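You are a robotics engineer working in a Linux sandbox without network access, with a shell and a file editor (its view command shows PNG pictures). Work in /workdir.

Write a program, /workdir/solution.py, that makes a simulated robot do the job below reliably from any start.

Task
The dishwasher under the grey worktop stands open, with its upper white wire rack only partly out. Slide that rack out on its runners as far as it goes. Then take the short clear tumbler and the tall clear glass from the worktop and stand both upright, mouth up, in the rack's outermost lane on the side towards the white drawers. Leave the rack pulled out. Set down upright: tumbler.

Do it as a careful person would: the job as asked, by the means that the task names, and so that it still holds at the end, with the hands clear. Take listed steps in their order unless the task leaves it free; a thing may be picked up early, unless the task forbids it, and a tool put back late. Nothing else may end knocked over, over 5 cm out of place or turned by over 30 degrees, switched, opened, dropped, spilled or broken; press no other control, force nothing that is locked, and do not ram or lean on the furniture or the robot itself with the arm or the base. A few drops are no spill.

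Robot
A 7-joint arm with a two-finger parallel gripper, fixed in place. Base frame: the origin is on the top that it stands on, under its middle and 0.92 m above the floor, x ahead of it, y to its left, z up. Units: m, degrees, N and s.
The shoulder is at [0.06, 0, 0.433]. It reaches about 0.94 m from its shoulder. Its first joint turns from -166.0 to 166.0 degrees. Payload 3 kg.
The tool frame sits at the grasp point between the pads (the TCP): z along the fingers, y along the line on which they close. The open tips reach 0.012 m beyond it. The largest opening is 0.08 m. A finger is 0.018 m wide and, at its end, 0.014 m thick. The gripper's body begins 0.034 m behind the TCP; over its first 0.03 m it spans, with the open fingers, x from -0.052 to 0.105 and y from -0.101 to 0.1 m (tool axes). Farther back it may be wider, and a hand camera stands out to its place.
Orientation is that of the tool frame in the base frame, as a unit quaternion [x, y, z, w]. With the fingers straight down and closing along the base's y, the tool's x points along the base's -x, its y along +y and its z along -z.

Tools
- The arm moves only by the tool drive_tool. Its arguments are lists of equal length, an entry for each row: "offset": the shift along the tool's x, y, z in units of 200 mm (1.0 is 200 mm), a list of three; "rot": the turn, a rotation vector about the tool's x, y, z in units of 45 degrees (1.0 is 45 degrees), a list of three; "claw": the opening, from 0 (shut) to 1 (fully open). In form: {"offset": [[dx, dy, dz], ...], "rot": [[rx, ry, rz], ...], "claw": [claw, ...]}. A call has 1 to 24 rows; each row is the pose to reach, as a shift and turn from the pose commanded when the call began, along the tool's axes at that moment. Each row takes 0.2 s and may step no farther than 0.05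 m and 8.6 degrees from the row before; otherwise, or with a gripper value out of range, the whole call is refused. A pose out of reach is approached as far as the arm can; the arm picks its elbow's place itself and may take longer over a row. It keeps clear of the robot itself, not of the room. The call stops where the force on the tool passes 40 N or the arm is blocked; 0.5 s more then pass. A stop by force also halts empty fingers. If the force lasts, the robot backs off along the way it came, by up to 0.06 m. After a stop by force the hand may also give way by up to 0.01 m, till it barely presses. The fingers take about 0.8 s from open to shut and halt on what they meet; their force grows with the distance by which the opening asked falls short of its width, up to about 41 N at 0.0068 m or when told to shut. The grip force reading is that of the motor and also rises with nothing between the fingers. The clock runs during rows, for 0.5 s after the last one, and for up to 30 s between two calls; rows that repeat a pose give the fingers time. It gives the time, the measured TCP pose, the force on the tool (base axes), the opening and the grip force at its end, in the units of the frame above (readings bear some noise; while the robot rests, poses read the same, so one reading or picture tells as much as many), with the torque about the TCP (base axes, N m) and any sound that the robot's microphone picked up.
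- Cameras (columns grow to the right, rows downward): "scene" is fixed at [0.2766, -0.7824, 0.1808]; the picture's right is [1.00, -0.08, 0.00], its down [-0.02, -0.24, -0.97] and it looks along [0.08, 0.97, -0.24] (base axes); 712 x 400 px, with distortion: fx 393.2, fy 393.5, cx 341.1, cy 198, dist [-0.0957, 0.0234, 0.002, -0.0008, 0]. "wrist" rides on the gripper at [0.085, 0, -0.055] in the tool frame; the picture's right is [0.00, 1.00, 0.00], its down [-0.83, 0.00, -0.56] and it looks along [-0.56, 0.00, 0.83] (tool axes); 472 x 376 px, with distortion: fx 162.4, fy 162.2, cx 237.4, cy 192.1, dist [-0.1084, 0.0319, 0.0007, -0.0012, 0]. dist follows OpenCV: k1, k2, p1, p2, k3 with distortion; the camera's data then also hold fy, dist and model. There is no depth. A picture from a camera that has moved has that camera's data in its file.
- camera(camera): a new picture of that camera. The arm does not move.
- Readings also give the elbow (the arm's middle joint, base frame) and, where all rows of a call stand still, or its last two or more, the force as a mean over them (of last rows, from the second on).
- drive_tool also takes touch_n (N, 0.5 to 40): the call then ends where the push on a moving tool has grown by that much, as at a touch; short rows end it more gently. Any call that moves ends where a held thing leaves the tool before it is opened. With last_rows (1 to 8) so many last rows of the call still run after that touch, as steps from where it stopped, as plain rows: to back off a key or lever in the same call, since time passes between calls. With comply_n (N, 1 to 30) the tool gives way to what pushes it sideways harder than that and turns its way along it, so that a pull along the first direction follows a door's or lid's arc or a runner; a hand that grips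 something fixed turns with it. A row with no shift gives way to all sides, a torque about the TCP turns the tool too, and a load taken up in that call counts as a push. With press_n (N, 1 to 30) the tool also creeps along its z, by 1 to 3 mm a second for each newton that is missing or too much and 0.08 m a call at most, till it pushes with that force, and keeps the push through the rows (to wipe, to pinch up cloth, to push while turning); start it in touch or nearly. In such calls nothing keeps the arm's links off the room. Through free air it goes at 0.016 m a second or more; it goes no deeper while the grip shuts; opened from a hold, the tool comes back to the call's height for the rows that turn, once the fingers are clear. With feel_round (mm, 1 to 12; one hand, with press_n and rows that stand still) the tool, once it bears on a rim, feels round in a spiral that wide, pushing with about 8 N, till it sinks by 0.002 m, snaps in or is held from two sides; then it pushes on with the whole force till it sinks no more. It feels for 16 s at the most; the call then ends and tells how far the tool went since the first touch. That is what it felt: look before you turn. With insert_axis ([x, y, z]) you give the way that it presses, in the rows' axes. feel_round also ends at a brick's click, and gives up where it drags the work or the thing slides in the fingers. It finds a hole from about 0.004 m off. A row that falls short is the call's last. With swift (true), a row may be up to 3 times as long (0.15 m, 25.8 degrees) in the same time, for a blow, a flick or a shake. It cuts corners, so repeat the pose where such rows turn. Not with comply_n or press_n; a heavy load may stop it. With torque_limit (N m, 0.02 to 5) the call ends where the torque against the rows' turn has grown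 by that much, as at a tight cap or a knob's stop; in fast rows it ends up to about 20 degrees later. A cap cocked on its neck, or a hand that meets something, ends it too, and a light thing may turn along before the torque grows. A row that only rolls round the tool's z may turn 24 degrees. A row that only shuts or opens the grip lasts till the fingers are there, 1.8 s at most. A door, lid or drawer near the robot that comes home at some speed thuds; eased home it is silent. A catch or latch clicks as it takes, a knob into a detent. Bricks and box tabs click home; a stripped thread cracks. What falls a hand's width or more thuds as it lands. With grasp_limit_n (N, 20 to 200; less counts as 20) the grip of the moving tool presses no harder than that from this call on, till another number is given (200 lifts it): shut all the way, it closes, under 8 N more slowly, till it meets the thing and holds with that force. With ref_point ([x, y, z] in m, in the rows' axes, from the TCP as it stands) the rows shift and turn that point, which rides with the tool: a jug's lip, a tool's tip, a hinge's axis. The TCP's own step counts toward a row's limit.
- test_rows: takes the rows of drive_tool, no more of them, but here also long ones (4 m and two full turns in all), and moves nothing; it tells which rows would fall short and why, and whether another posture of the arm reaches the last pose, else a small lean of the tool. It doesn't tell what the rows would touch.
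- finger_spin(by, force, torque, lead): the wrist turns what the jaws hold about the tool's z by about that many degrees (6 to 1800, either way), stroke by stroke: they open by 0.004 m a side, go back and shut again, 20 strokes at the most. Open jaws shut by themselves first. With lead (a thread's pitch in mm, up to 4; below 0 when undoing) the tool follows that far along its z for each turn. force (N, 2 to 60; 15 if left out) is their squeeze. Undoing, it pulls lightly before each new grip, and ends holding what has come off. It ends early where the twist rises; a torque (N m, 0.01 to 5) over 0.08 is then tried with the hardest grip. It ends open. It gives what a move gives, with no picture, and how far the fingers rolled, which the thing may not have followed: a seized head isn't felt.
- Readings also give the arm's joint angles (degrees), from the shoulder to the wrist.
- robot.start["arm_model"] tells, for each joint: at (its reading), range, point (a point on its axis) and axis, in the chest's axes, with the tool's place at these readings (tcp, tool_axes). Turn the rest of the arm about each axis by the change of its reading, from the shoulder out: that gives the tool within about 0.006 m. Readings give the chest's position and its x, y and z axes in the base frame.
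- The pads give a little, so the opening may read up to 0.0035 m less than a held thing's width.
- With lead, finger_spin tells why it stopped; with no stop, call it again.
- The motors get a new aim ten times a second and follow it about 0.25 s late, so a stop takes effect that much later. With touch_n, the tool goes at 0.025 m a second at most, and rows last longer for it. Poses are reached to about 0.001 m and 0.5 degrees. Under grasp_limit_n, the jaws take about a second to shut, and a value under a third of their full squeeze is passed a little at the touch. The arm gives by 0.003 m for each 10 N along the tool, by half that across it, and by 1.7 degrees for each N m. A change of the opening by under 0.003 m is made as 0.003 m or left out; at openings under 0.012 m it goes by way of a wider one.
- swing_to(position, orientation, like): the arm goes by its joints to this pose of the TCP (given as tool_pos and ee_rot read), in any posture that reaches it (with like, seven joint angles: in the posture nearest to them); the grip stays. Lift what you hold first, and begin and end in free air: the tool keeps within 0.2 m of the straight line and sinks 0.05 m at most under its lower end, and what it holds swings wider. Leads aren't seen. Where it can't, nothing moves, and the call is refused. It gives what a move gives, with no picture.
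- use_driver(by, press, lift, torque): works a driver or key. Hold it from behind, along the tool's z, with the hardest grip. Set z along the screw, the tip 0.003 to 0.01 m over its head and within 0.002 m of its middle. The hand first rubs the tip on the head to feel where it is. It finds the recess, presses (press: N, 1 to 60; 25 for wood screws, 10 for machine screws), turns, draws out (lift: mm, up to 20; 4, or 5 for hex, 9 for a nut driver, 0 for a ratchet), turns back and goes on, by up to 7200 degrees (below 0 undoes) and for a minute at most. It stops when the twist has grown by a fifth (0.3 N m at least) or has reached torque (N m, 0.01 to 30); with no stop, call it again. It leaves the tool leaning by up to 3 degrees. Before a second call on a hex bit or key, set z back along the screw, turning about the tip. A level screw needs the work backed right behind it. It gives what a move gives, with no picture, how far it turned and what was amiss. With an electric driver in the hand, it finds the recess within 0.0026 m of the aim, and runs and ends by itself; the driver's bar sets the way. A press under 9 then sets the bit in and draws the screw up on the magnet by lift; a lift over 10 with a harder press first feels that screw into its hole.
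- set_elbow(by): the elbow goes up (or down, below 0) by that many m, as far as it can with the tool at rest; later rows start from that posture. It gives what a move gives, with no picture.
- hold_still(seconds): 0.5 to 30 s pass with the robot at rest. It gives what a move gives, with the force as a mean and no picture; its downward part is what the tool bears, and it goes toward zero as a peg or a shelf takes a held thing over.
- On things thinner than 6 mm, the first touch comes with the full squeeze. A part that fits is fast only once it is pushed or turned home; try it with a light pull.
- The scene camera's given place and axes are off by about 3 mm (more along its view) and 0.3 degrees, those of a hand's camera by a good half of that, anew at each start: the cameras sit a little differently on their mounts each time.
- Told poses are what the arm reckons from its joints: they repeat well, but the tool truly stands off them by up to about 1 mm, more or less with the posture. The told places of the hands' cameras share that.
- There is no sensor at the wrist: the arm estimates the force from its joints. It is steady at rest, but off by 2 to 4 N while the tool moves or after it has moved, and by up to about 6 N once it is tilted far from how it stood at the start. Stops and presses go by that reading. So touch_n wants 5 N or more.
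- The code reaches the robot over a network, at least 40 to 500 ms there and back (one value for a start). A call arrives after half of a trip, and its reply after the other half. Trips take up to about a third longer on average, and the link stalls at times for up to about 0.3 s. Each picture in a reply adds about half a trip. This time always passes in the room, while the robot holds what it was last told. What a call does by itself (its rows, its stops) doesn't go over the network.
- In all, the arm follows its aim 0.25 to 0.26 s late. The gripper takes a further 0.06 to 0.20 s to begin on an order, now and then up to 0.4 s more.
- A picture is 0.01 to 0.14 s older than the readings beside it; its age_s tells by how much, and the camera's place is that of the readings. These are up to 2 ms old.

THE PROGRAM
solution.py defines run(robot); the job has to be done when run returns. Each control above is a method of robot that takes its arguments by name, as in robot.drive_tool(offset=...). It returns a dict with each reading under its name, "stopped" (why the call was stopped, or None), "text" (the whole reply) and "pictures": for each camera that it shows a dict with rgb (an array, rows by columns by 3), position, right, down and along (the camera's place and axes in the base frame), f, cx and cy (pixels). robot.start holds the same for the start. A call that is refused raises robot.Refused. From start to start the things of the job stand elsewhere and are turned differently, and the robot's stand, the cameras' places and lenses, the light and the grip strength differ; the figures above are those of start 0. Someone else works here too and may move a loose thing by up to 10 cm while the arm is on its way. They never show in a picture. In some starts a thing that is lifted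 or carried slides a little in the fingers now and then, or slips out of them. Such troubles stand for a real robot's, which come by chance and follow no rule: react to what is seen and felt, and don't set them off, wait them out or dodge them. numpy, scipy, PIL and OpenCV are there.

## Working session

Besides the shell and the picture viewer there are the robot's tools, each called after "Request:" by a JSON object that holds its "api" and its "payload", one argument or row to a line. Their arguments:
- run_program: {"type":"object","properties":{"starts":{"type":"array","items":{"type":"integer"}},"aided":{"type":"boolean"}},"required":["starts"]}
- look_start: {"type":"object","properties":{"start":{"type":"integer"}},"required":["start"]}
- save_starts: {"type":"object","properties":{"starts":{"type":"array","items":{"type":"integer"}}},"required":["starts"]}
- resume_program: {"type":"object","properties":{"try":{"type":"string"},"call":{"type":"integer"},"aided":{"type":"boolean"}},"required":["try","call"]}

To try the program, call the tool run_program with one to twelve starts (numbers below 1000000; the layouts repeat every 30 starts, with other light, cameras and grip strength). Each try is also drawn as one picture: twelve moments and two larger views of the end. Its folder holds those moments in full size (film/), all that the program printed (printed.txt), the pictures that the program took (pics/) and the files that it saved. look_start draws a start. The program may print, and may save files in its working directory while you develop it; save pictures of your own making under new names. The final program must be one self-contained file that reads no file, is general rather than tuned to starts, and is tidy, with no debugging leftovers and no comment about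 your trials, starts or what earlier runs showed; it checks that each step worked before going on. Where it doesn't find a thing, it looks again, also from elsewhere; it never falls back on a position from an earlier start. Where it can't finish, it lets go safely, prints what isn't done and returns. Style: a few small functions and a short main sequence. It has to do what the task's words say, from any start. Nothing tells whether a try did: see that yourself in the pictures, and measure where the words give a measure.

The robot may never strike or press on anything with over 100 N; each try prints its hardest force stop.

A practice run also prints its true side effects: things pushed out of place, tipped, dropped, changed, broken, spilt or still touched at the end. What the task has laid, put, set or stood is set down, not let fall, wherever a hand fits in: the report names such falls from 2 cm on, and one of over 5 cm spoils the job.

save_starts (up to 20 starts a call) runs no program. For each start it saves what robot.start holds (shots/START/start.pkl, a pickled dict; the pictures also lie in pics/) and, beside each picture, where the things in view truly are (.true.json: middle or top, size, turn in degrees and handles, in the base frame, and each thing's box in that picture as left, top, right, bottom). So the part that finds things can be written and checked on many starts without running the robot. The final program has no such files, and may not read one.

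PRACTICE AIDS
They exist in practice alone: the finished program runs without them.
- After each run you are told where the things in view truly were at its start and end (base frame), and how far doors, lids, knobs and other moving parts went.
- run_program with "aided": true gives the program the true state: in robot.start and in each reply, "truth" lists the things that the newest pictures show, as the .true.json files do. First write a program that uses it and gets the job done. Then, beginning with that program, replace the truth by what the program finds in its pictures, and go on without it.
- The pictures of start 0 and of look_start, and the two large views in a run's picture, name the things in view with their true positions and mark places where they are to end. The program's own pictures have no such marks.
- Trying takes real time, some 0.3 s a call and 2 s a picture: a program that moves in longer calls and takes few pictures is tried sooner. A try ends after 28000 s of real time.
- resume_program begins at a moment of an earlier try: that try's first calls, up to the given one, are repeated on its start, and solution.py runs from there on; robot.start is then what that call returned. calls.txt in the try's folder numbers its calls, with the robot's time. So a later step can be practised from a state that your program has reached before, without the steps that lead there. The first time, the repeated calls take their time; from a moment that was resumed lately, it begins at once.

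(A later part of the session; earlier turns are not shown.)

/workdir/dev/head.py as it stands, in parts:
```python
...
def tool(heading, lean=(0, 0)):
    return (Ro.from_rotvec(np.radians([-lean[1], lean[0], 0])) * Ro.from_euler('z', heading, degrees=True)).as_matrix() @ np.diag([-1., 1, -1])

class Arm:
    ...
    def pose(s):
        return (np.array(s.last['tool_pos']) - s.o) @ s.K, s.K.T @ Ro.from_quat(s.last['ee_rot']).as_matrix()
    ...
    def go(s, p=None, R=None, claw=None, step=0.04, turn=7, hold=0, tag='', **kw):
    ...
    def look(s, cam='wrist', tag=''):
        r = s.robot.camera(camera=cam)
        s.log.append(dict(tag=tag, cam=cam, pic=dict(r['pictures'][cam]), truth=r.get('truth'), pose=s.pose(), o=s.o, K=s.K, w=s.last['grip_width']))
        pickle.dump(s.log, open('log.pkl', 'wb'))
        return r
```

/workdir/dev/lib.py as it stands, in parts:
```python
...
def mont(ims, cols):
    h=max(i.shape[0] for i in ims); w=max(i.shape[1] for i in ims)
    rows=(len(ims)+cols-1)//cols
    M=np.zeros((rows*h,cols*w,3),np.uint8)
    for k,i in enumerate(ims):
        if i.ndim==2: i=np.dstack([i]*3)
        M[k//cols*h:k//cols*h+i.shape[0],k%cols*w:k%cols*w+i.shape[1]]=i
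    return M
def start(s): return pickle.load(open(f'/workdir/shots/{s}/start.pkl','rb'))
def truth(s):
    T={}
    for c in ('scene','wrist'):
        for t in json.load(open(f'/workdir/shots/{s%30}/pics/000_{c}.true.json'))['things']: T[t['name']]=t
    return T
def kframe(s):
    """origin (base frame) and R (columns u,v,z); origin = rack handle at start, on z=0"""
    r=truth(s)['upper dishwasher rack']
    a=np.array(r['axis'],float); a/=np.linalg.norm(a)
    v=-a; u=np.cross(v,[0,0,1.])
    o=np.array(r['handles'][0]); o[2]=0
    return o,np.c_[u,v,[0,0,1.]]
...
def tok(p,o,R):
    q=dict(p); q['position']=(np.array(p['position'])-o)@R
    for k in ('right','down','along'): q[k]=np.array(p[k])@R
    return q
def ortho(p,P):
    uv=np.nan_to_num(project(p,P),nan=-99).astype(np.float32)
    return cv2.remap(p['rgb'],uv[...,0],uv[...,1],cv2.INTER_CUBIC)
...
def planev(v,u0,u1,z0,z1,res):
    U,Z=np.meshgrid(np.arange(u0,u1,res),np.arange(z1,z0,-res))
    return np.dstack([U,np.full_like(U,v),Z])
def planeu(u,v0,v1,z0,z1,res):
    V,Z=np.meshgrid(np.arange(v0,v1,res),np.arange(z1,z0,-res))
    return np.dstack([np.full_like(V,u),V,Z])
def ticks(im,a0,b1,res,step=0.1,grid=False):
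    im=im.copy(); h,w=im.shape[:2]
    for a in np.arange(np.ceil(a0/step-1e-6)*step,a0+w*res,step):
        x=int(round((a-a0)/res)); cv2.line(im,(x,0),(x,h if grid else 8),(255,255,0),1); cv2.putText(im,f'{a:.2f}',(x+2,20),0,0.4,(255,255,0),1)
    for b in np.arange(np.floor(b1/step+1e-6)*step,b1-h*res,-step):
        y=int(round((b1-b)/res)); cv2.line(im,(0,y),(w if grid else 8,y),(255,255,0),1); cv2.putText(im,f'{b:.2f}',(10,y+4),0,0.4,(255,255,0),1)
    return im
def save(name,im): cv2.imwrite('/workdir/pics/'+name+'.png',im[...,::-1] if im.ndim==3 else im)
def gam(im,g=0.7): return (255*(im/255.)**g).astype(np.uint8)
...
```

View /workdir/pics/a.png

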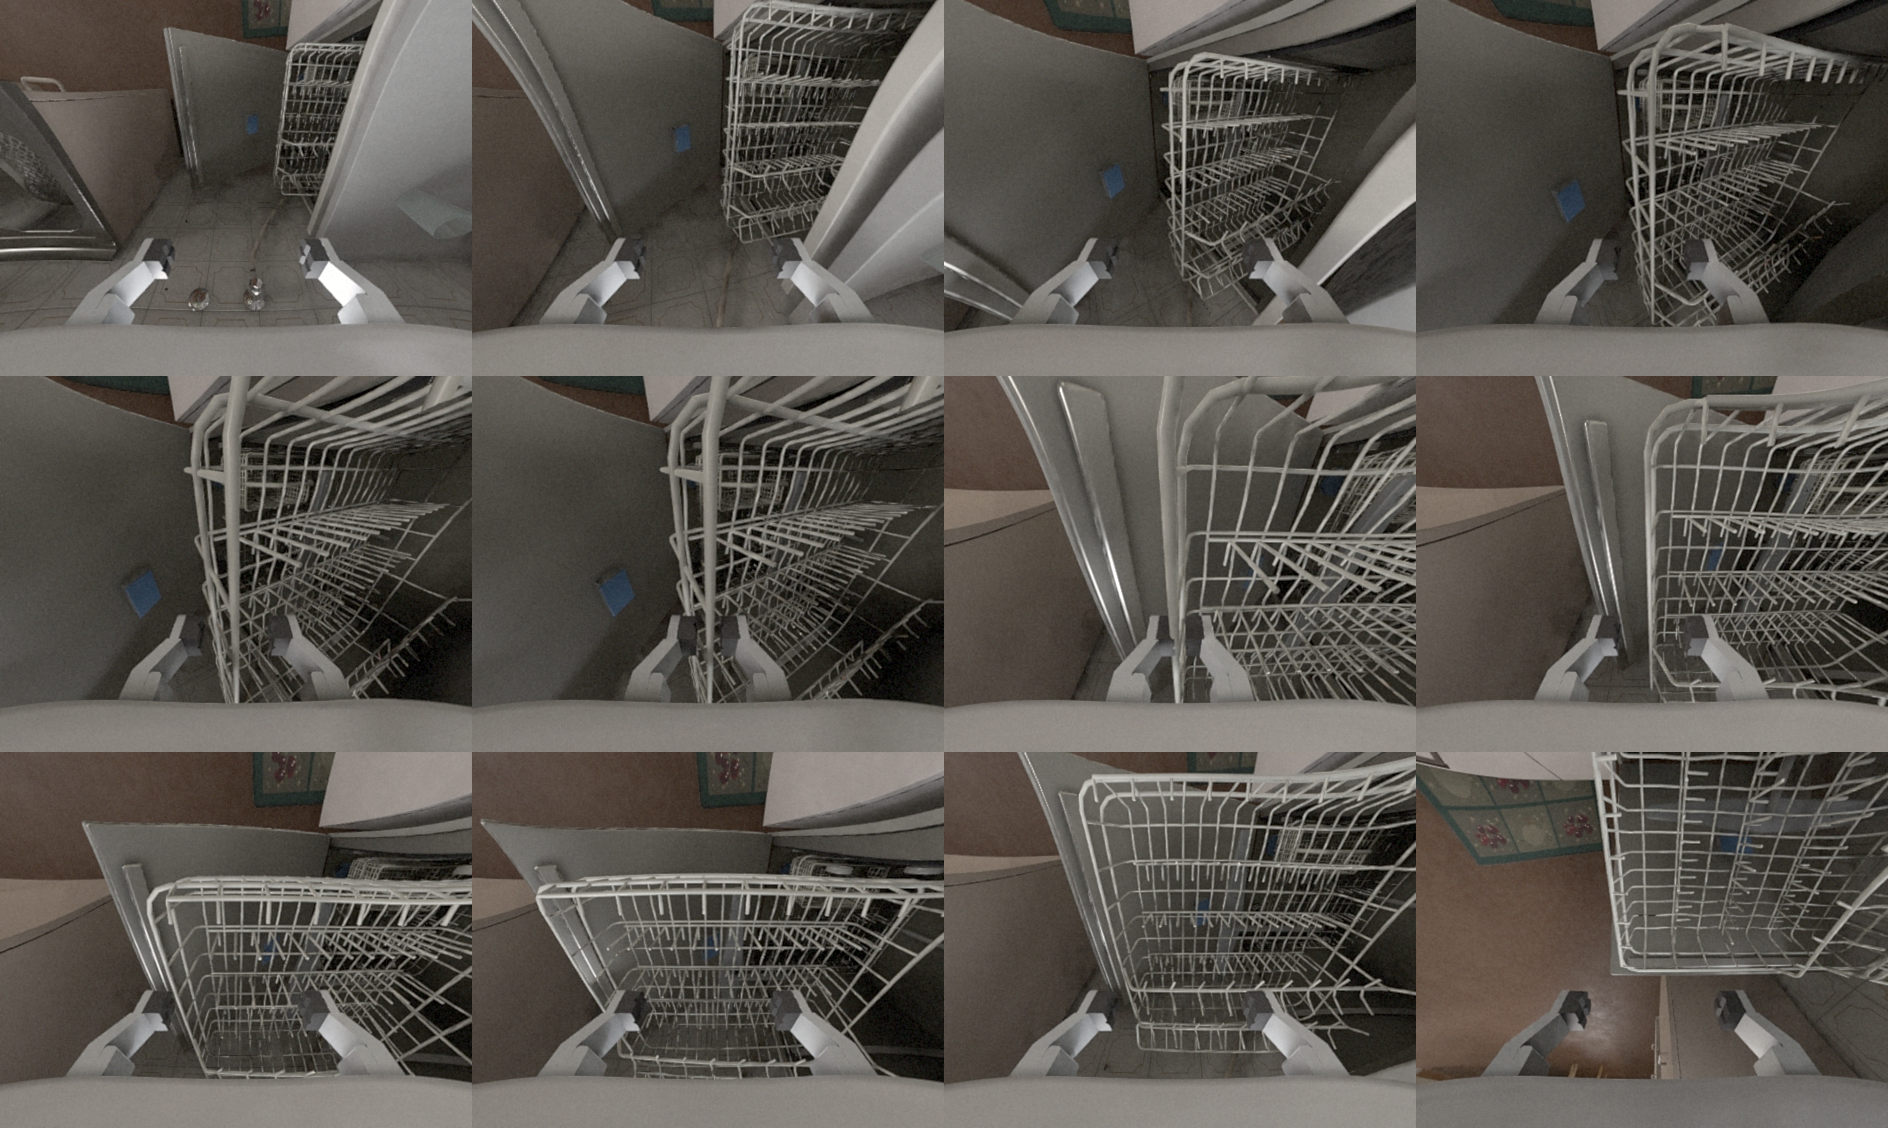

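View /workdir/pics/b.png

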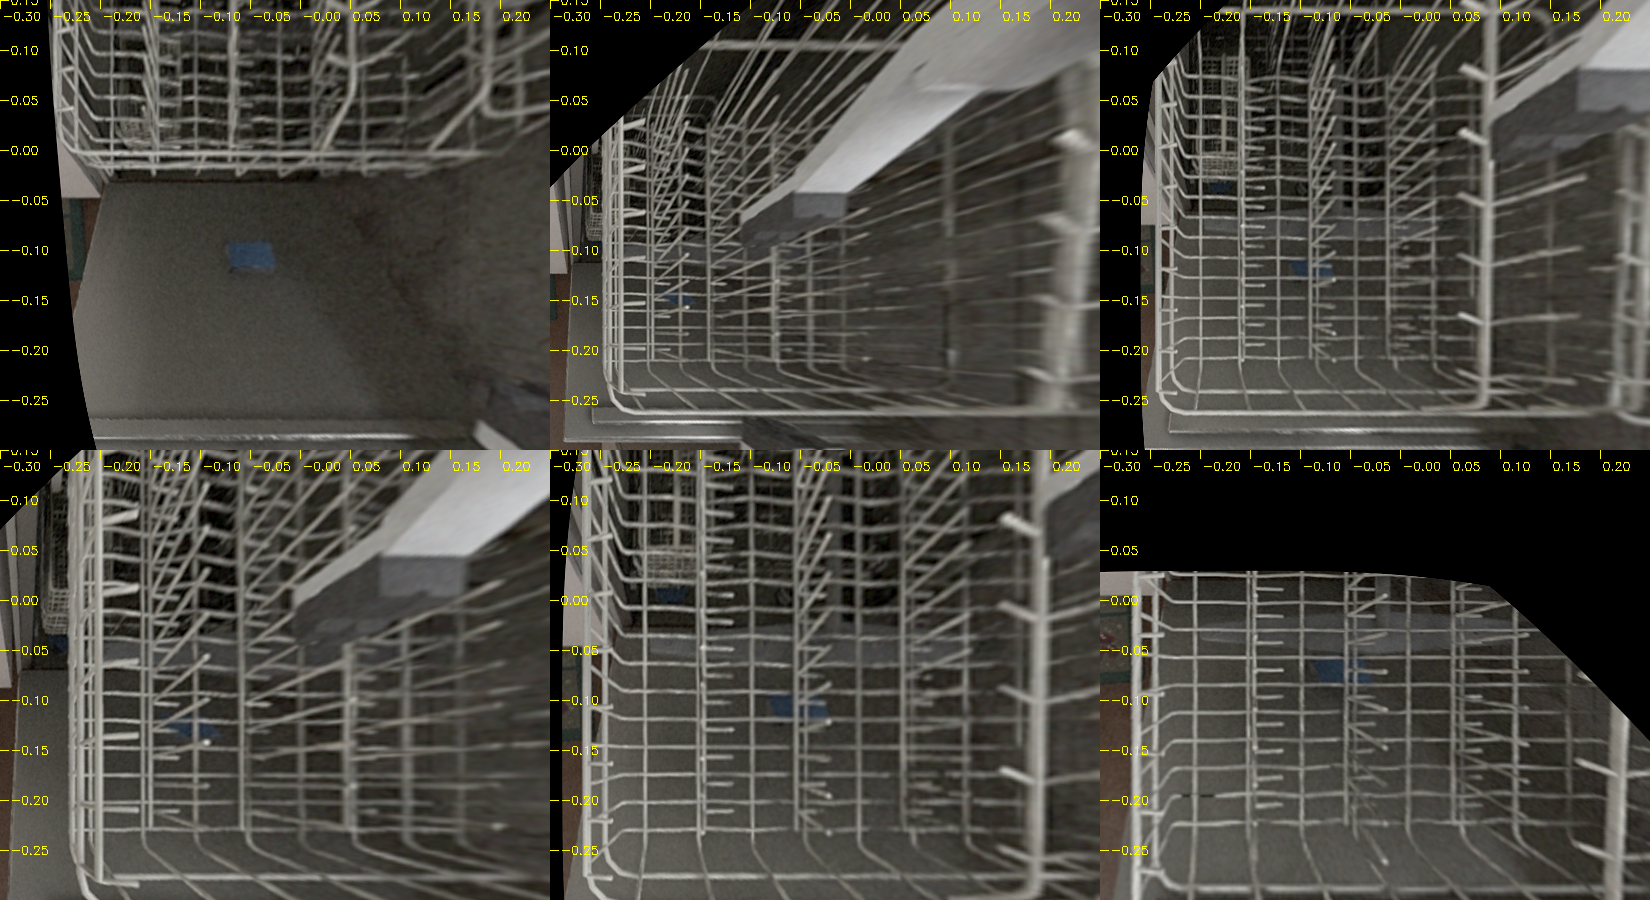

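```bash
cd /workdir/dev; cat > k4.py <<'E'
from lib import *
ims=[]
for s in (6,0,28):
    p=tok(start(s)['pictures']['scene'],*kframe(s))
    ims.append(ticks(gam(ortho(p,planeu(0.357,-0.4,0.85,-0.1,0.6,0.002))),-0.4,0.6,0.002,0.1))
for s in (21,1,15):
    p=tok(start(s)['pictures']['scene'],*kframe(s))
    ims.append(ticks(gam(ortho(p,planev(0.05,-0.7,0.55,-0.1,0.6,0.002))),-0.7,0.6,0.002,0.1))
save('a',mont(ims,3))
ims=[]
for s,n in ((16,1),(26,1),(13,1),(8,1),(22,1),(7,1),(26,0),(13,0),(8,0),(17,0),(25,0),(22,0)):
    o,R=kframe(s); p=start(s)['pictures']['scene']; c=np.array(truth(s)[['plain tumbler','tall glass'][n]]['centre']); c[2]=0
    d=c-p['position']; d[2]=0; d/=np.linalg.norm(d); r=np.cross(d,[0,0,1.])
    A,Z=np.meshgrid(np.arange(-0.06,0.06,0.0005),np.arange(0.17,-0.02,-0.0005))
    im=ortho(p,c+A[...,None]*r+Z[...,None]*[0,0,1.]).astype(float); im=np.clip((im-im.mean())*3+128,0,255).astype(np.uint8)
    ims.append(ticks(im,-0.06,0.17,0.0005,0.03))
save('b',mont(ims,6))
E
python3 k4.py
```

```text
(no output)
```

View /workdir/pics/a.png

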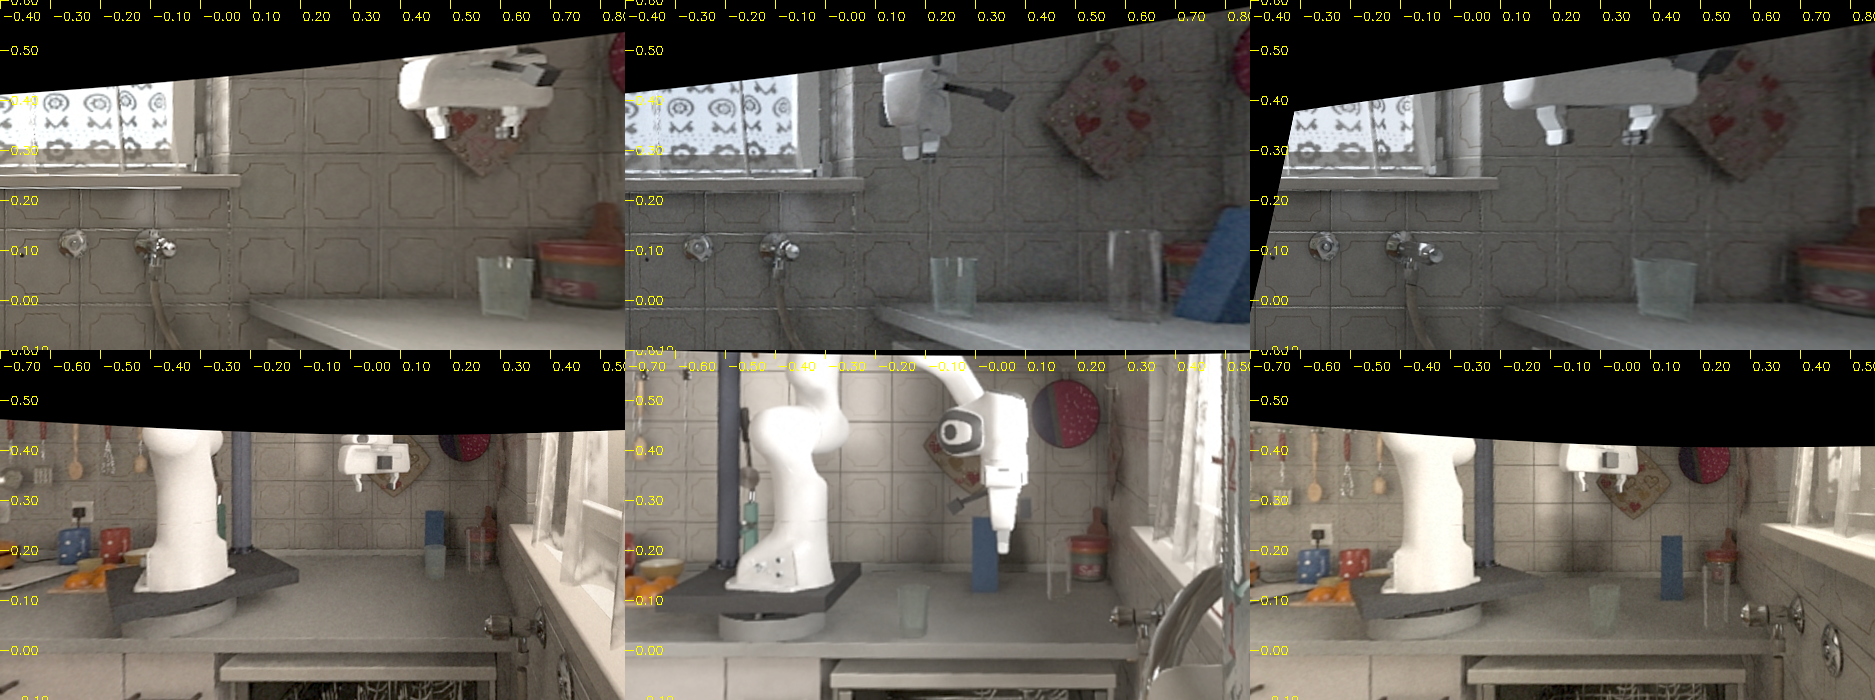

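View /workdir/pics/b.png

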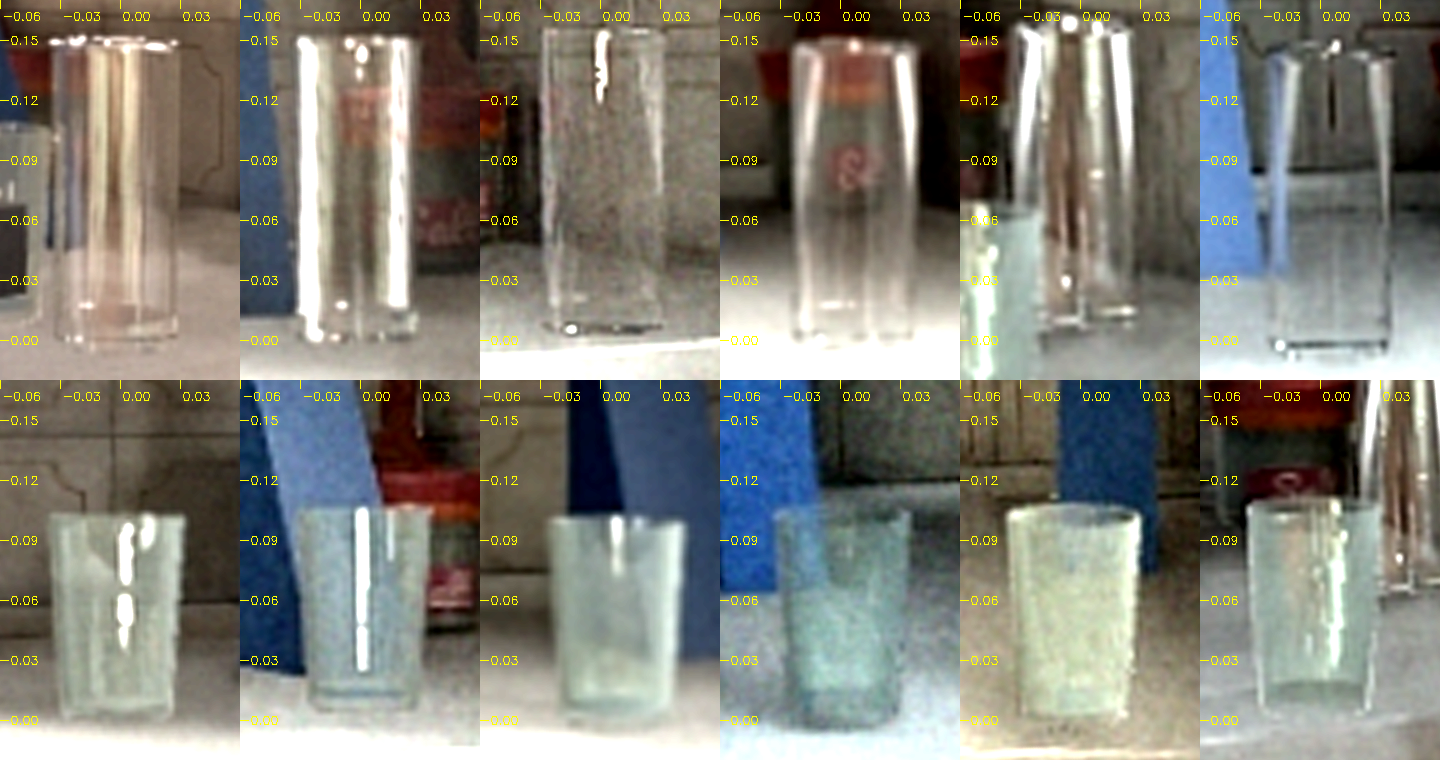

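```bash
cd /workdir; cat > dev/aided_body.py <<'E'

GL = {'plain tumbler': (0.100, 0.033), 'tall glass': (0.150, 0.030)}
def hand_spheres():
    S = [(0, y, z, r) for y in np.linspace(-0.08, 0.08, 9) for z, r in ((-0.056, 0.024), (-0.09, 0.032))]
    S += [(0, y, z, 0.012) for y in (-0.05, 0.05) for z in (0.004, -0.012)] + [(0, y, -0.025, 0.014) for y in (-0.058, 0.058)]
    S += [(0.09, 0, -0.063, 0.022), (0.06, 0, -0.08, 0.015), (-0.032, 0, -0.063, 0.026)] + [(0, 0, z, 0.048) for z in (-0.14, -0.19, -0.24)]
    return np.array(S)
HAND = hand_spheres()
def grip_R(heading, lean):
    return tool(heading) @ Ro.from_euler('y', -lean, degrees=True).as_matrix()
def depth(lean): return 0.025 - 0.0004 * lean
def plan(c, h, obst):
    best = None
    for lean in (0, 10, 20, 30):
        for hd in range(-90, 136, 15):
            R = grip_R(hd, lean); P = HAND[:, :3] @ R.T + [c[0], c[1], h - depth(lean)]
            cl = (0.36 - P[:, 0] - HAND[:, 3]).min()
            if len(obst):
                d = P[:, None] - obst[None]; d[..., 2] = np.maximum(d[..., 2], 0)
                cl = min(cl, (np.linalg.norm(d, axis=2).min(1) - HAND[:, 3]).min())
            sc = min(cl, 0.02) - 0.0003 * lean - 0.00002 * abs(hd) - (1 if cl < 0.004 else 0)
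            if best is None or sc > best[0]: best = (sc, hd, lean, cl)
    return best
def things(a, T, r):
    for t in r.get('truth') or []:
        T[t['name']] = t
def obstacles(a, T, name):
    out = []
    for n, t in T.items():
        if n == name or 'size' not in t or 'centre' not in t or n == 'beige pot holder': continue
        c = (np.array(t['centre']) - a.o) @ a.K; s = np.array(t['size'])
        if n in GL or 'salt' in n:
            out += [[c[0] + s[0] / 2 * np.cos(x), c[1] + s[0] / 2 * np.sin(x), c[2] + s[2] / 2] for x in np.linspace(0, 6.28, 30)]
        else:
            Rz = a.K.T @ Ro.from_euler('z', t['yaw'], degrees=True).as_matrix()
            out += [c + Rz @ (s / 2 * [x, y, 1]) for x in np.linspace(-1, 1, 8) for y in np.linspace(-1, 1, 14)]
    return np.array(out)

def run(robot):
    a = Arm(robot); T = {}
    things(a, T, robot.start)
    p, R = a.pose()
    a.go([p[0], p[1], 0.3], R)
    a.go([0.0, -0.1, 0.25], tool(0)); a.look(tag='rack0')
    a.go([-0.1, -0.10, -0.05], tool(0, (0, -20))); a.look(tag='rack1')
    a.go([-0.11, -0.03, -0.2], tool(0, (0, -30)), claw=0.5); a.look(tag='rack2')
    a.go([-0.11, 0.002, -0.255], tool(0, (0, -30)), touch_n=8)
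    a.go(claw=0.0, hold=4, grasp_limit_n=20)
    a.go([-0.11, -0.10, -0.255], tool(0, (0, -25)), step=0.01, turn=2)
    a.go([-0.11, -0.235, -0.255], tool(0), step=0.01, turn=2)
    a.go([-0.11, -0.275, -0.255], tool(0), step=0.002, touch_n=8)
    a.go(claw=0.5, hold=3)
    p, R = a.pose()
    a.go(p + [0, 0, 0.08], R)
    a.go([-0.12, -0.16, -0.1], tool(0), claw=1); a.look(tag='rack3')
    a.go([-0.05, -0.12, 0.3], tool(0))
    for p, R in (([0.03, 0.22, 0.32], tool(0, (20, 0))), ([0.03, 0.48, 0.32], tool(0, (20, 0))), ([0.2, 0.48, 0.32], tool(0)), ([0.2, 0.22, 0.32], tool(0)), ([0.12, 0.25, 0.32], tool(70)), ([0.08, 0.5, 0.32], tool(70))):
        a.go(p, R); things(a, T, a.look(tag='survey'))
    things(a, T, a.look('scene', tag='survey'))
    for name, v in (('plain tumbler', -0.10), ('tall glass', -0.19)):
        h, r = GL[name]
        for k in range(3):
            c = (np.array(T[name]['centre']) - a.o) @ a.K
            sc, hd, lean, cl = plan(c, h, obstacles(a, T, name)); print(name, c, hd, lean, cl)
            R = grip_R(hd, lean)
            a.go([c[0], c[1], 0.27], R); things(a, T, a.look(tag='high ' + name))
            if np.linalg.norm((np.array(T[name]['centre']) - a.o) @ a.K - c) > 0.002: print('MOVED'); continue
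            a.go([c[0], c[1], h + 0.04], R); things(a, T, a.look(tag='hover ' + name))
            if np.linalg.norm((np.array(T[name]['centre']) - a.o) @ a.K - c) > 0.002: print('MOVED'); a.go([c[0], c[1], 0.27], R); continue
            break
        a.go([c[0], c[1], h - depth(lean)], R, touch_n=6); things(a, T, a.look(tag='around ' + name))
        a.go(claw=0, hold=5, grasp_limit_n=30); a.look(tag='grip ' + name)
        a.go([c[0] - 0.005 * (lean > 0), c[1], h + 0.01], R, step=0.01); a.look(tag='lift ' + name)
        a.go([c[0] - 0.02 * (lean > 0), c[1], h + 0.19], R, step=0.025)
        R = grip_R(0, lean)
        a.go([min(c[0], 0.1), 0.0, h + 0.19], R, step=0.03); a.look(tag='carry ' + name)
        a.go([-0.192, v - 0.03, h + 0.1], R, step=0.03)
        z = -0.346 + h - depth(lean)
        a.go([-0.192, v, z + 0.12], R, step=0.03); r = a.look(tag='over ' + name); print([t for t in r['truth'] if t['name'] == name])
        a.go([-0.192, v, z + 0.03], R, step=0.01, touch_n=8)
        a.go([-0.192, v, z - 0.02], R, step=0.002, touch_n=5, tag='touch'); a.look(tag='down ' + name)
        a.go(claw=1, hold=4)
        a.go([-0.192, v, z + 0.08], R, step=0.01); r = a.look(tag='left ' + name); print([t for t in r['truth'] if t['name'] == name])
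        T.pop(name)
        a.go([-0.12, -0.16, -0.05], tool(0)); a.look(tag='check ' + name)
        a.go([-0.05, -0.12, 0.3], tool(0))
        if name == 'plain tumbler': a.go([0.1, 0.2, 0.3], tool(0))
    a.look('scene', tag='end')
E
cat dev/head.py dev/aided_body.py > solution.py; cd dev; python3 -c "
exec(open('../solution.py').read())
print(grip_R(0,20)); print(tool(0,(-20,0))); print(plan([.325,.494],.15,[]),plan([.309,.392],.15,[]),plan([.266,.392],.15,[]))"
```

```text
[[-0.9397  0.      0.342 ]
 [ 0.      1.      0.    ]
 [-0.342   0.     -0.9397]]
[[-0.9397  0.      0.342 ]
 [ 0.      1.      0.    ]
 [-0.342   0.     -0.9397]]
(np.float64(0.0037871870788979464), 0, 30, np.float64(0.012787187078897946)) (0.011000000000000001, 0, 30, np.float64(0.02878718707889796)) (0.02, 0, 0, np.float64(0.03599999999999995))
```

Request:
{"api": "run_program", "payload": {
  "starts": [29,16,11],
  "aided": true
}}

```text
start 29: the program ran to its end; ended at 128 s after 82 calls; force stops 0; side effects: highball glass tipped; highball glass was dropped, not set down; picture: runs/005_start29/film.png
truly, at the start (base frame, m): upper dishwasher rack middle [0.392, 0.028, -0.32], slid to 0.18 (shut 0.0, open 0.44); plain tumbler middle [0.652, 0.008, 0.05], turned -49.0 degrees; upper rack glass lane top [0.202, 0.03, -0.346], turned 0.0 degrees; tall glass middle [0.719, 0.292, 0.075], turned -74.0 degrees; pink pot holder pad middle [0.735, 0.355, 0.375], its own corners [[0.746, 0.491, 0.376], [0.734, 0.349, 0.239], [0.745, 0.222, 0.373], [0.737, 0.356, 0.516]], 10% lying open; blue slotted block middle [0.548, 0.393, 0.093], turned 3.0 degrees; dishwasher water valve middle [0.678, -0.303, 0.109], turned to 180.0 degrees (shut 0.0, open 180.0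)
truly, at the end (base frame, m): upper dishwasher rack middle [0.392, -0.232, -0.32], slid to 0.4397 (shut 0.0, open 0.44); plain tumbler middle [0.203, -0.302, -0.296], turned -49.0 degrees; upper rack glass lane top [0.202, -0.23, -0.346], turned 0.0 degrees; tall glass middle [0.282, -0.377, -0.253], turned -51.0 degrees; dishwasher water valve middle [0.678, -0.303, 0.109], turned to 180.0 degrees (shut 0.0, open 180.0)
truly, parts that move: upper dishwasher rack slides from 0 (shut) to 440 (open) mm: 180 at the start, 179.8 to 440 on the way, 439.7 at the end; dishwasher water valve turns from 0 (shut) to 180 (open) degrees: 180 at the start, 180 to 180 on the way, 180 at the end; upper spray arm turns from 0 (shut) to 360 (open) degrees: 0 at the start, 0 to 0 on the way, -0 at the end; detergent flap turns from 0 (shut) to 100 (open) degrees: -0 at the start, -0 to -0 on the way, -0 at the end; dishwasher door turns from 0 (shut) to 88 (open) degrees: 49 at the start, 49 to 49 on the way, 49 at the end; bottle pull-out drawer slides from 0 (shut) to 420 (open) mm: 0 at the start, 0 to 0 on the way, 0 at the end
.0504] F [1.2 0.4 0.4] w 0.0801 0.0 q [ -55   56    5  127   59   -5 -111]  
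 t 87.7 p [-0.0504 -0.1202  0.3001] F [ 1.   1.1 -0.2] w 0.0801 0.1 q [ -2 -11 -48 149 -13  39 -39]  
 t 90.8 p [0.099 0.2   0.299] F [ 1.  -0.4  0.2] w 0.0801 0.1 q [ 16  -7 -17 149  -4  38   2]  
tall glass [0.325 0.494 0.075] 15 30 0.008127196092295851
 t 93.4 p [0.324  0.4949 0.27  ] F [-0.9 -0.7  0.7] w 0.0801 0.1 q [ 34  33 -10 109   0   9  12]  
 t 94.9 p [0.3251 0.4939 0.191 ] F [-0.1 -1.2  1. ] w 0.0801 0.0 q [ 33  42  -9 107   0   2  12]  
 t 98.5 p [0.3244 0.4946 0.1359] F [-0.5 -2.4  1.4] w 0.0801 0.1 q [ 32  50  -9 104   0  -2  13]  
 t 101.1 p [0.3251 0.4954 0.1355] F [-0.2 -2.   1.2] w 0.0638 27.4 q [ 33  50  -9 103   1  -2  13]  
 t 102.5 p [0.3194 0.4934 0.16  ] F [ 0.6 -0.4 -2.8] w 0.0638 27.2 q [ 33  46  -9 106   0  -1  13]  
 t 104.9 p [0.3055 0.4935 0.34  ] F [ 0.2 -0.9 -2.6] w 0.0638 27.4 q [ 38  23 -13 113  -2  15  14]  
 t 109.1 p [ 0.0997 -0.0006  0.3392] F [-0.6 -0.4 -1.6] w 0.0638 27.0 q [ 18 -14 -43 155  26   8 -52]  
 t 112.5 p [-0.1924 -0.219   0.2516] F [-0.6 -0.9 -2.1] w 0.0638 26.6 q [ 13 -27 -95 152   8  22 -92]  
 t 115.5 p [-0.1925 -0.1896 -0.0889] F [ 1.4 -1.1  0.7] w 0.0638 27.0 q [  60  -75 -152  129   -6  -11 -104]  
[{'name': 'tall glass', 'centre': [0.2, -0.392, -0.15], 'size': [0.064, 0.062, 0.15], 'yaw': -89.0, 'tilt': 1, 'foot_top_z': [-0.225, -0.074]}]
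 t 116.6 p [-0.1923 -0.1899 -0.0891] F [ 0.8 -1.1 -1.1] w 0.0638 27.4 q [  60  -75 -152  129   -6  -11 -104] stopped in row 1: the force on the tool changed by as much as was asked; the commanded pose now lies on the row's line, as far along as the tool got 
touch t 117.7 p [-0.1917 -0.1901 -0.0891] F [ 0.2 -1.4 -1.4] w 0.0638 27.4 q [  60  -75 -152  129   -6  -11 -104] stopped in row 2: the force on the tool changed by as much as was asked; the commanded pose now lies on the row's line, as far along as the tool got 
 t 119.9 p [-0.1917 -0.1901 -0.0891] F [ 0.5 -1.2  1.3] w 0.0798 0.1 q [  60  -75 -152  129   -6  -11 -104]  
 t 121.3 p [-0.1922 -0.1897 -0.1293] F [-0.3 -1.6  0.4] w 0.0798 0.1 q [  61  -81 -154  122   -7  -11 -105]  
[{'name': 'tall glass', 'centre': [0.282, -0.377, -0.253], 'size': [0.064, 0.062, 0.15], 'yaw': -51.0, 'tilt': 117, 'foot_top_z': [-0.317, -0.19]}]
 t 125.0 p [-0.1202 -0.1598 -0.0495] F [ 0.6  0.4 -0.3] w 0.0798 0.1 q [  55  -78 -135  125 -108   47    2]  
 t 127.6 p [-0.0511 -0.1192  0.2995] F [-0.7  0.7  0. ] w 0.0798 0.0 q [ 34 -56 -82 144 -63  67  -5]

start 16: the program ran to its end; ended at 150 s after 94 calls; force stops 0; side effects: highball glass tipped; highball glass was dropped, not set down; picture: runs/005_start16/film.png
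truly, at the start (base frame, m): upper dishwasher rack middle [-0.028, 0.442, -0.32], slid to 0.18 (shut 0.0, open 0.44); plain tumbler middle [-0.107, 0.401, 0.05], turned -178.0 degrees; tall glass middle [-0.014, 0.408, 0.075], turned 75.0 degrees; dishwasher water valve middle [0.303, 0.728, 0.109], turned to 180.0 degrees (shut 0.0, open 180.0)
truly, at the end (base frame, m): upper dishwasher rack middle [0.232, 0.442, -0.32], slid to 0.4398 (shut 0.0, open 0.44); plain tumbler middle [0.302, 0.254, -0.296], turned -138.0 degrees; upper rack glass lane top [0.23, 0.252, -0.346], turned 90.0 degrees; tall glass middle [0.377, 0.333, -0.253], turned -21.0 degrees; dishwasher water valve middle [0.303, 0.728, 0.109], turned to 180.0 degrees (shut 0.0, open 180.0)
truly, parts that move: upper dishwasher rack slides from 0 (shut) to 440 (open) mm: 180 at the start, 180 to 440 on the way, 439.8 at the end; dishwasher water valve turns from 0 (shut) to 180 (open) degrees: 180 at the start, 180 to 180 on the way, 180 at the end; upper spray arm turns from 0 (shut) to 360 (open) degrees: 0 at the start, 0 to 0 on the way, -0 at the end; detergent flap turns from 0 (shut) to 100 (open) degrees: -0 at the start, -0 to -0 on the way, -0 at the end; dishwasher door turns from 0 (shut) to 88 (open) degrees: 49 at the start, 49 to 49 on the way, 49 at the end; bottle pull-out drawer slides from 0 (shut) to 420 (open) mm: 0 at the start, 0 to 0 on the way, 0 at the end
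[ 0.8 -1.  -0.6] w 0.08 0.0 q [ 160  -82 -132  122 -107   51   15]  
 t 109.4 p [-0.0499 -0.1205  0.2986] F [ 0.7 -0.5 -0.6] w 0.08 0.1 q [148 -63 -86 136 -67  74  11]  
 t 112.9 p [0.1006 0.2    0.2993] F [ 0.  -1.1 -0.9] w 0.08 0.1 q [141  14 -46 126  14  44  -4]  
tall glass [-0.036  0.216  0.075] 0 0 0.18042901157640448
 t 114.6 p [-0.0368  0.2161  0.271 ] F [ 1.3 -0.3 -0.6] w 0.08 0.0 q [138  -8 -40 153  -9  33  17]  
 t 117.2 p [-0.0356  0.217   0.1904] F [ 0.2  0.2 -1.1] w 0.08 0.1 q [138  10 -34 153  16  20  -1]  
 t 121.6 p [-0.0363  0.2152  0.124 ] F [-0.4  0.6 -0.6] w 0.08 0.0 q [126  23 -18 149  36  12 -16]  
 t 124.6 p [-0.0362  0.2155  0.1241] F [-0.8  1.2 -0.5] w 0.0634 28.0 q [126  23 -18 149  36  12 -16]  
 t 126.5 p [-0.0363  0.2158  0.1594] F [ 1.7  0.1 -3.4] w 0.0634 28.4 q [132  16 -27 151  27  16  -9]  
 t 129.3 p [-0.0356  0.2143  0.3406] F [ 0.3  0.2 -3.9] w 0.0634 28.1 q [134 -19 -35 150 -14  46  20]  
 t 131.6 p [-0.0365  0.0001  0.34  ] F [ 0.9  0.3 -4.6] w 0.0634 28.3 q [123 -20 -53 146 -21  48  -3]  
 t 134.7 p [-0.1915 -0.2202  0.2506] F [ 0.3  0.1 -3.7] w 0.0634 28.5 q [128 -15 -97 147 -27  34 -35]  
 t 137.8 p [-0.1918 -0.1901 -0.1013] F [ 0.9  0.4 -2.6] w 0.0634 28.0 q [ 151  -87 -137  118 -114   48    8]  
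[{'name': 'tall glass', 'centre': [0.392, 0.251, -0.15], 'size': [0.064, 0.062, 0.15], 'yaw': 75.0, 'tilt': 1, 'foot_top_z': [-0.225, -0.074]}]
 t 139.4 p [-0.1923 -0.1902 -0.1017] F [ 0.6 -0.1 -3.5] w 0.0634 28.0 q [ 151  -87 -138  118 -114   48    8] stopped in row 1: the force on the tool changed by as much as was asked; the commanded pose now lies on the row's line, as far along as the tool got 
touch t 140.6 p [-0.1922 -0.1905 -0.1018] F [ 1.1  0.3 -3.4] w 0.0634 27.8 q [ 151  -87 -137  118 -114   48    8] stopped in row 2: the force on the tool changed by as much as was asked; the commanded pose now lies on the row's line, as far along as the tool got 
 t 143.0 p [-0.1921 -0.1904 -0.1018] F [ 1.1 -0.1 -0.5] w 0.08 0.1 q [ 151  -87 -137  118 -114   48    8]  
 t 144.5 p [-0.1918 -0.1897 -0.1408] F [ 0.2  0.4 -0.5] w 0.08 0.0 q [ 153  -92 -140  112 -117   47    7]  
[{'name': 'tall glass', 'centre': [0.377, 0.333, -0.253], 'size': [0.064, 0.062, 0.15], 'yaw': -21.0, 'tilt': 116, 'foot_top_z': [-0.321, -0.184]}]
 t 146.3 p [-0.1204 -0.1606 -0.0491] F [ 1.6 -0.3 -0.4] w 0.08 0.0 q [ 156  -86 -130  122 -110   55   14]  
 t 149.3 p [-0.0504 -0.1208  0.3   ] F [ 0.7 -0.2 -0.9] w 0.08 0.0 q [148 -67 -85 135 -70  77  12]

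start 11: the program ran to its end; ended at 155 s after 83 calls; force stops 0; side effects: highball glass tipped; highball glass was dropped, not set down; picture: runs/005_start11/film.png
truly, at the start (base frame, m): upper dishwasher rack middle [0.342, 0.028, -0.32], slid to 0.18 (shut 0.0, open 0.44); plain tumbler middle [0.558, 0.241, 0.05], turned 44.0 degrees; upper rack glass lane top [0.152, 0.03, -0.346], turned 0.0 degrees; tall glass middle [0.327, 0.21, 0.075], turned -161.0 degrees; dishwasher water valve middle [0.628, -0.303, 0.109], turned to 180.0 degrees (shut 0.0, open 180.0); pink pot holder pad middle [0.685, 0.355, 0.375], its own corners [[0.696, 0.491, 0.376], [0.684, 0.349, 0.239], [0.695, 0.222, 0.373], [0.687, 0.356, 0.516]], 10% lying open
truly, at the end (base frame, m): upper dishwasher rack middle [0.342, -0.232, -0.32], slid to 0.44 (shut 0.0, open 0.44); plain tumbler middle [0.15, -0.303, -0.296], turned 43.0 degrees; upper rack glass lane top [0.152, -0.23, -0.346], turned 0.0 degrees; tall glass middle [0.31, 0.085, 0.031], turned 173.0 degrees; dishwasher water valve middle [0.628, -0.303, 0.109], turned to 180.0 degrees (shut 0.0, open 180.0)
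truly, parts that move: upper dishwasher rack slides from 0 (shut) to 440 (open) mm: 180 at the start, 179.9 to 440 on the way, 440 at the end; dishwasher water valve turns from 0 (shut) to 180 (open) degrees: 180 at the start, 180 to 180 on the way, 180 at the end; upper spray arm turns from 0 (shut) to 360 (open) degrees: 0 at the start, 0 to 0 on the way, -0 at the end; detergent flap turns from 0 (shut) to 100 (open) degrees: -0 at the start, -0 to -0 on the way, -0 at the end; dishwasher door turns from 0 (shut) to 88 (open) degrees: 49 at the start, 49 to 49 on the way, 49 at the end; bottle pull-out drawer slides from 0 (shut) to 420 (open) mm: 0 at the start, 0 to 0 on the way, 0 at the end
0, 'tilt': 0, 'foot_top_z': [-0.346, -0.246]}]
 t 97.5 p [-0.1197 -0.1609 -0.0504] F [ 0.2  0.2 -1.2] w 0.0794 0.1 q [ -38   57  -13  125   96   12 -141]  
 t 102.0 p [-0.051  -0.1194  0.2993] F [-0.8 -0.3 -1.7] w 0.0794 0.1 q [  0 -23 -58 154 -30  42 -33]  
 t 105.3 p [0.099  0.2002 0.3013] F [ 0.3  0.6 -1.2] w 0.0794 0.0 q [ 23 -17 -25 158 -12  39   8]  
tall glass [-0.017  0.412  0.075] 0 0 0.054699359955157234
 t 108.3 p [-0.017   0.4119  0.2705] F [-1.5 -1.5 -0.8] w 0.0794 0.1 q [ 41 -19  -3 166  -2  32  40]  
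 t 110.4 p [-0.0172  0.4124  0.19  ] F [ 1.4  1.3 -0.5] w 0.0794 0.0 q [ 41  -1  -3 167   0  14  38]  
 t 114.2 p [-0.0179  0.4127  0.1249] F [ 0.5 -0.5  0. ] w 0.0794 0.1 q [ 40  16   0 164   6   1  34]  
 t 117.3 p [-0.0178  0.4123  0.1251] F [ 0.6 -1.2  0. ] w 0.063 28.8 q [ 40  16   0 164   6   1  34]  
 t 119.3 p [-0.0172  0.4115  0.1599] F [ 0.2 -0.6 -3.3] w 0.063 28.6 q [ 43   7  -4 166   3   8  36]  
 t 121.7 p [-0.0165  0.4114  0.2756] F [-1.1  0.5 -1.4] w 0.0388 0.1 q [ 44 -20  -7 166  -4  33  41] stopped in row 6: the held thing left the tool; the commanded pose is now the measured one 
 t 125.5 p [-0.0173 -0.0005  0.3399] F [-0.5 -0.7  0.1] w 0.0003 0.1 q [ 25 -61 -63 159 -55  73   5]  
 t 128.8 p [-0.1924 -0.2204  0.2504] F [ 0.5 -0.1 -0.9] w 0.0003 0.1 q [ 10 -66 -90 144 -75  70 -29]  
 t 132.1 p [-0.1923 -0.1905 -0.1017] F [-0.9 -0.3  0.9] w 0.0003 0.1 q [  35  -88 -138  121 -117   49  -15]  
[{'name': 'tall glass', 'centre': [0.31, 0.085, 0.031], 'size': [0.064, 0.062, 0.15], 'yaw': 173.0, 'tilt': 89, 'foot_top_z': [-0.014, 0.076]}]
 t 137.0 p [-0.1918 -0.1908 -0.1903] F [0.3 0.8 0.5] w 0.0003 0.0 q [  45  -95 -146  105 -118   39  -13]  
touch t 142.6 p [-0.1922 -0.1902 -0.237 ] F [-0.6 -0.1 -0.7] w 0.0003 0.0 q [  52  -99 -150   96 -116   33  -13]  
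touch t 143.9 p [-0.1917 -0.1899 -0.241 ] F [ 0.1  0.7 -1.3] w 0.0003 0.0 q [  54  -99 -152   94 -116   32  -11]  
 t 146.8 p [-0.1918 -0.1899 -0.2409] F [ 0.1  0.6 -1.3] w 0.0801 0.0 q [  54  -99 -152   95 -116   32  -11]  
 t 149.6 p [-0.1927 -0.19   -0.1411] F [-0.4  1.7  0. ] w 0.0801 0.1 q [  50  -83 -148  113 -113   35   -8]  
[{'name': 'tall glass', 'centre': [0.31, 0.085, 0.031], 'size': [0.064, 0.062, 0.15], 'yaw': 173.0, 'tilt': 89, 'foot_top_z': [-0.014, 0.076]}]
 t 151.6 p [-0.1197 -0.1602 -0.0492] F [-0.2 -1.1  0.5] w 0.0801 0.0 q [  52  -73 -140  128 -109   41    0]  
 t 154.7 p [-0.0525 -0.1208  0.2997] F [-0.7  0.3 -0.8] w 0.0801 0.1 q [ 20 -49 -77 151 -57  60 -13]
```

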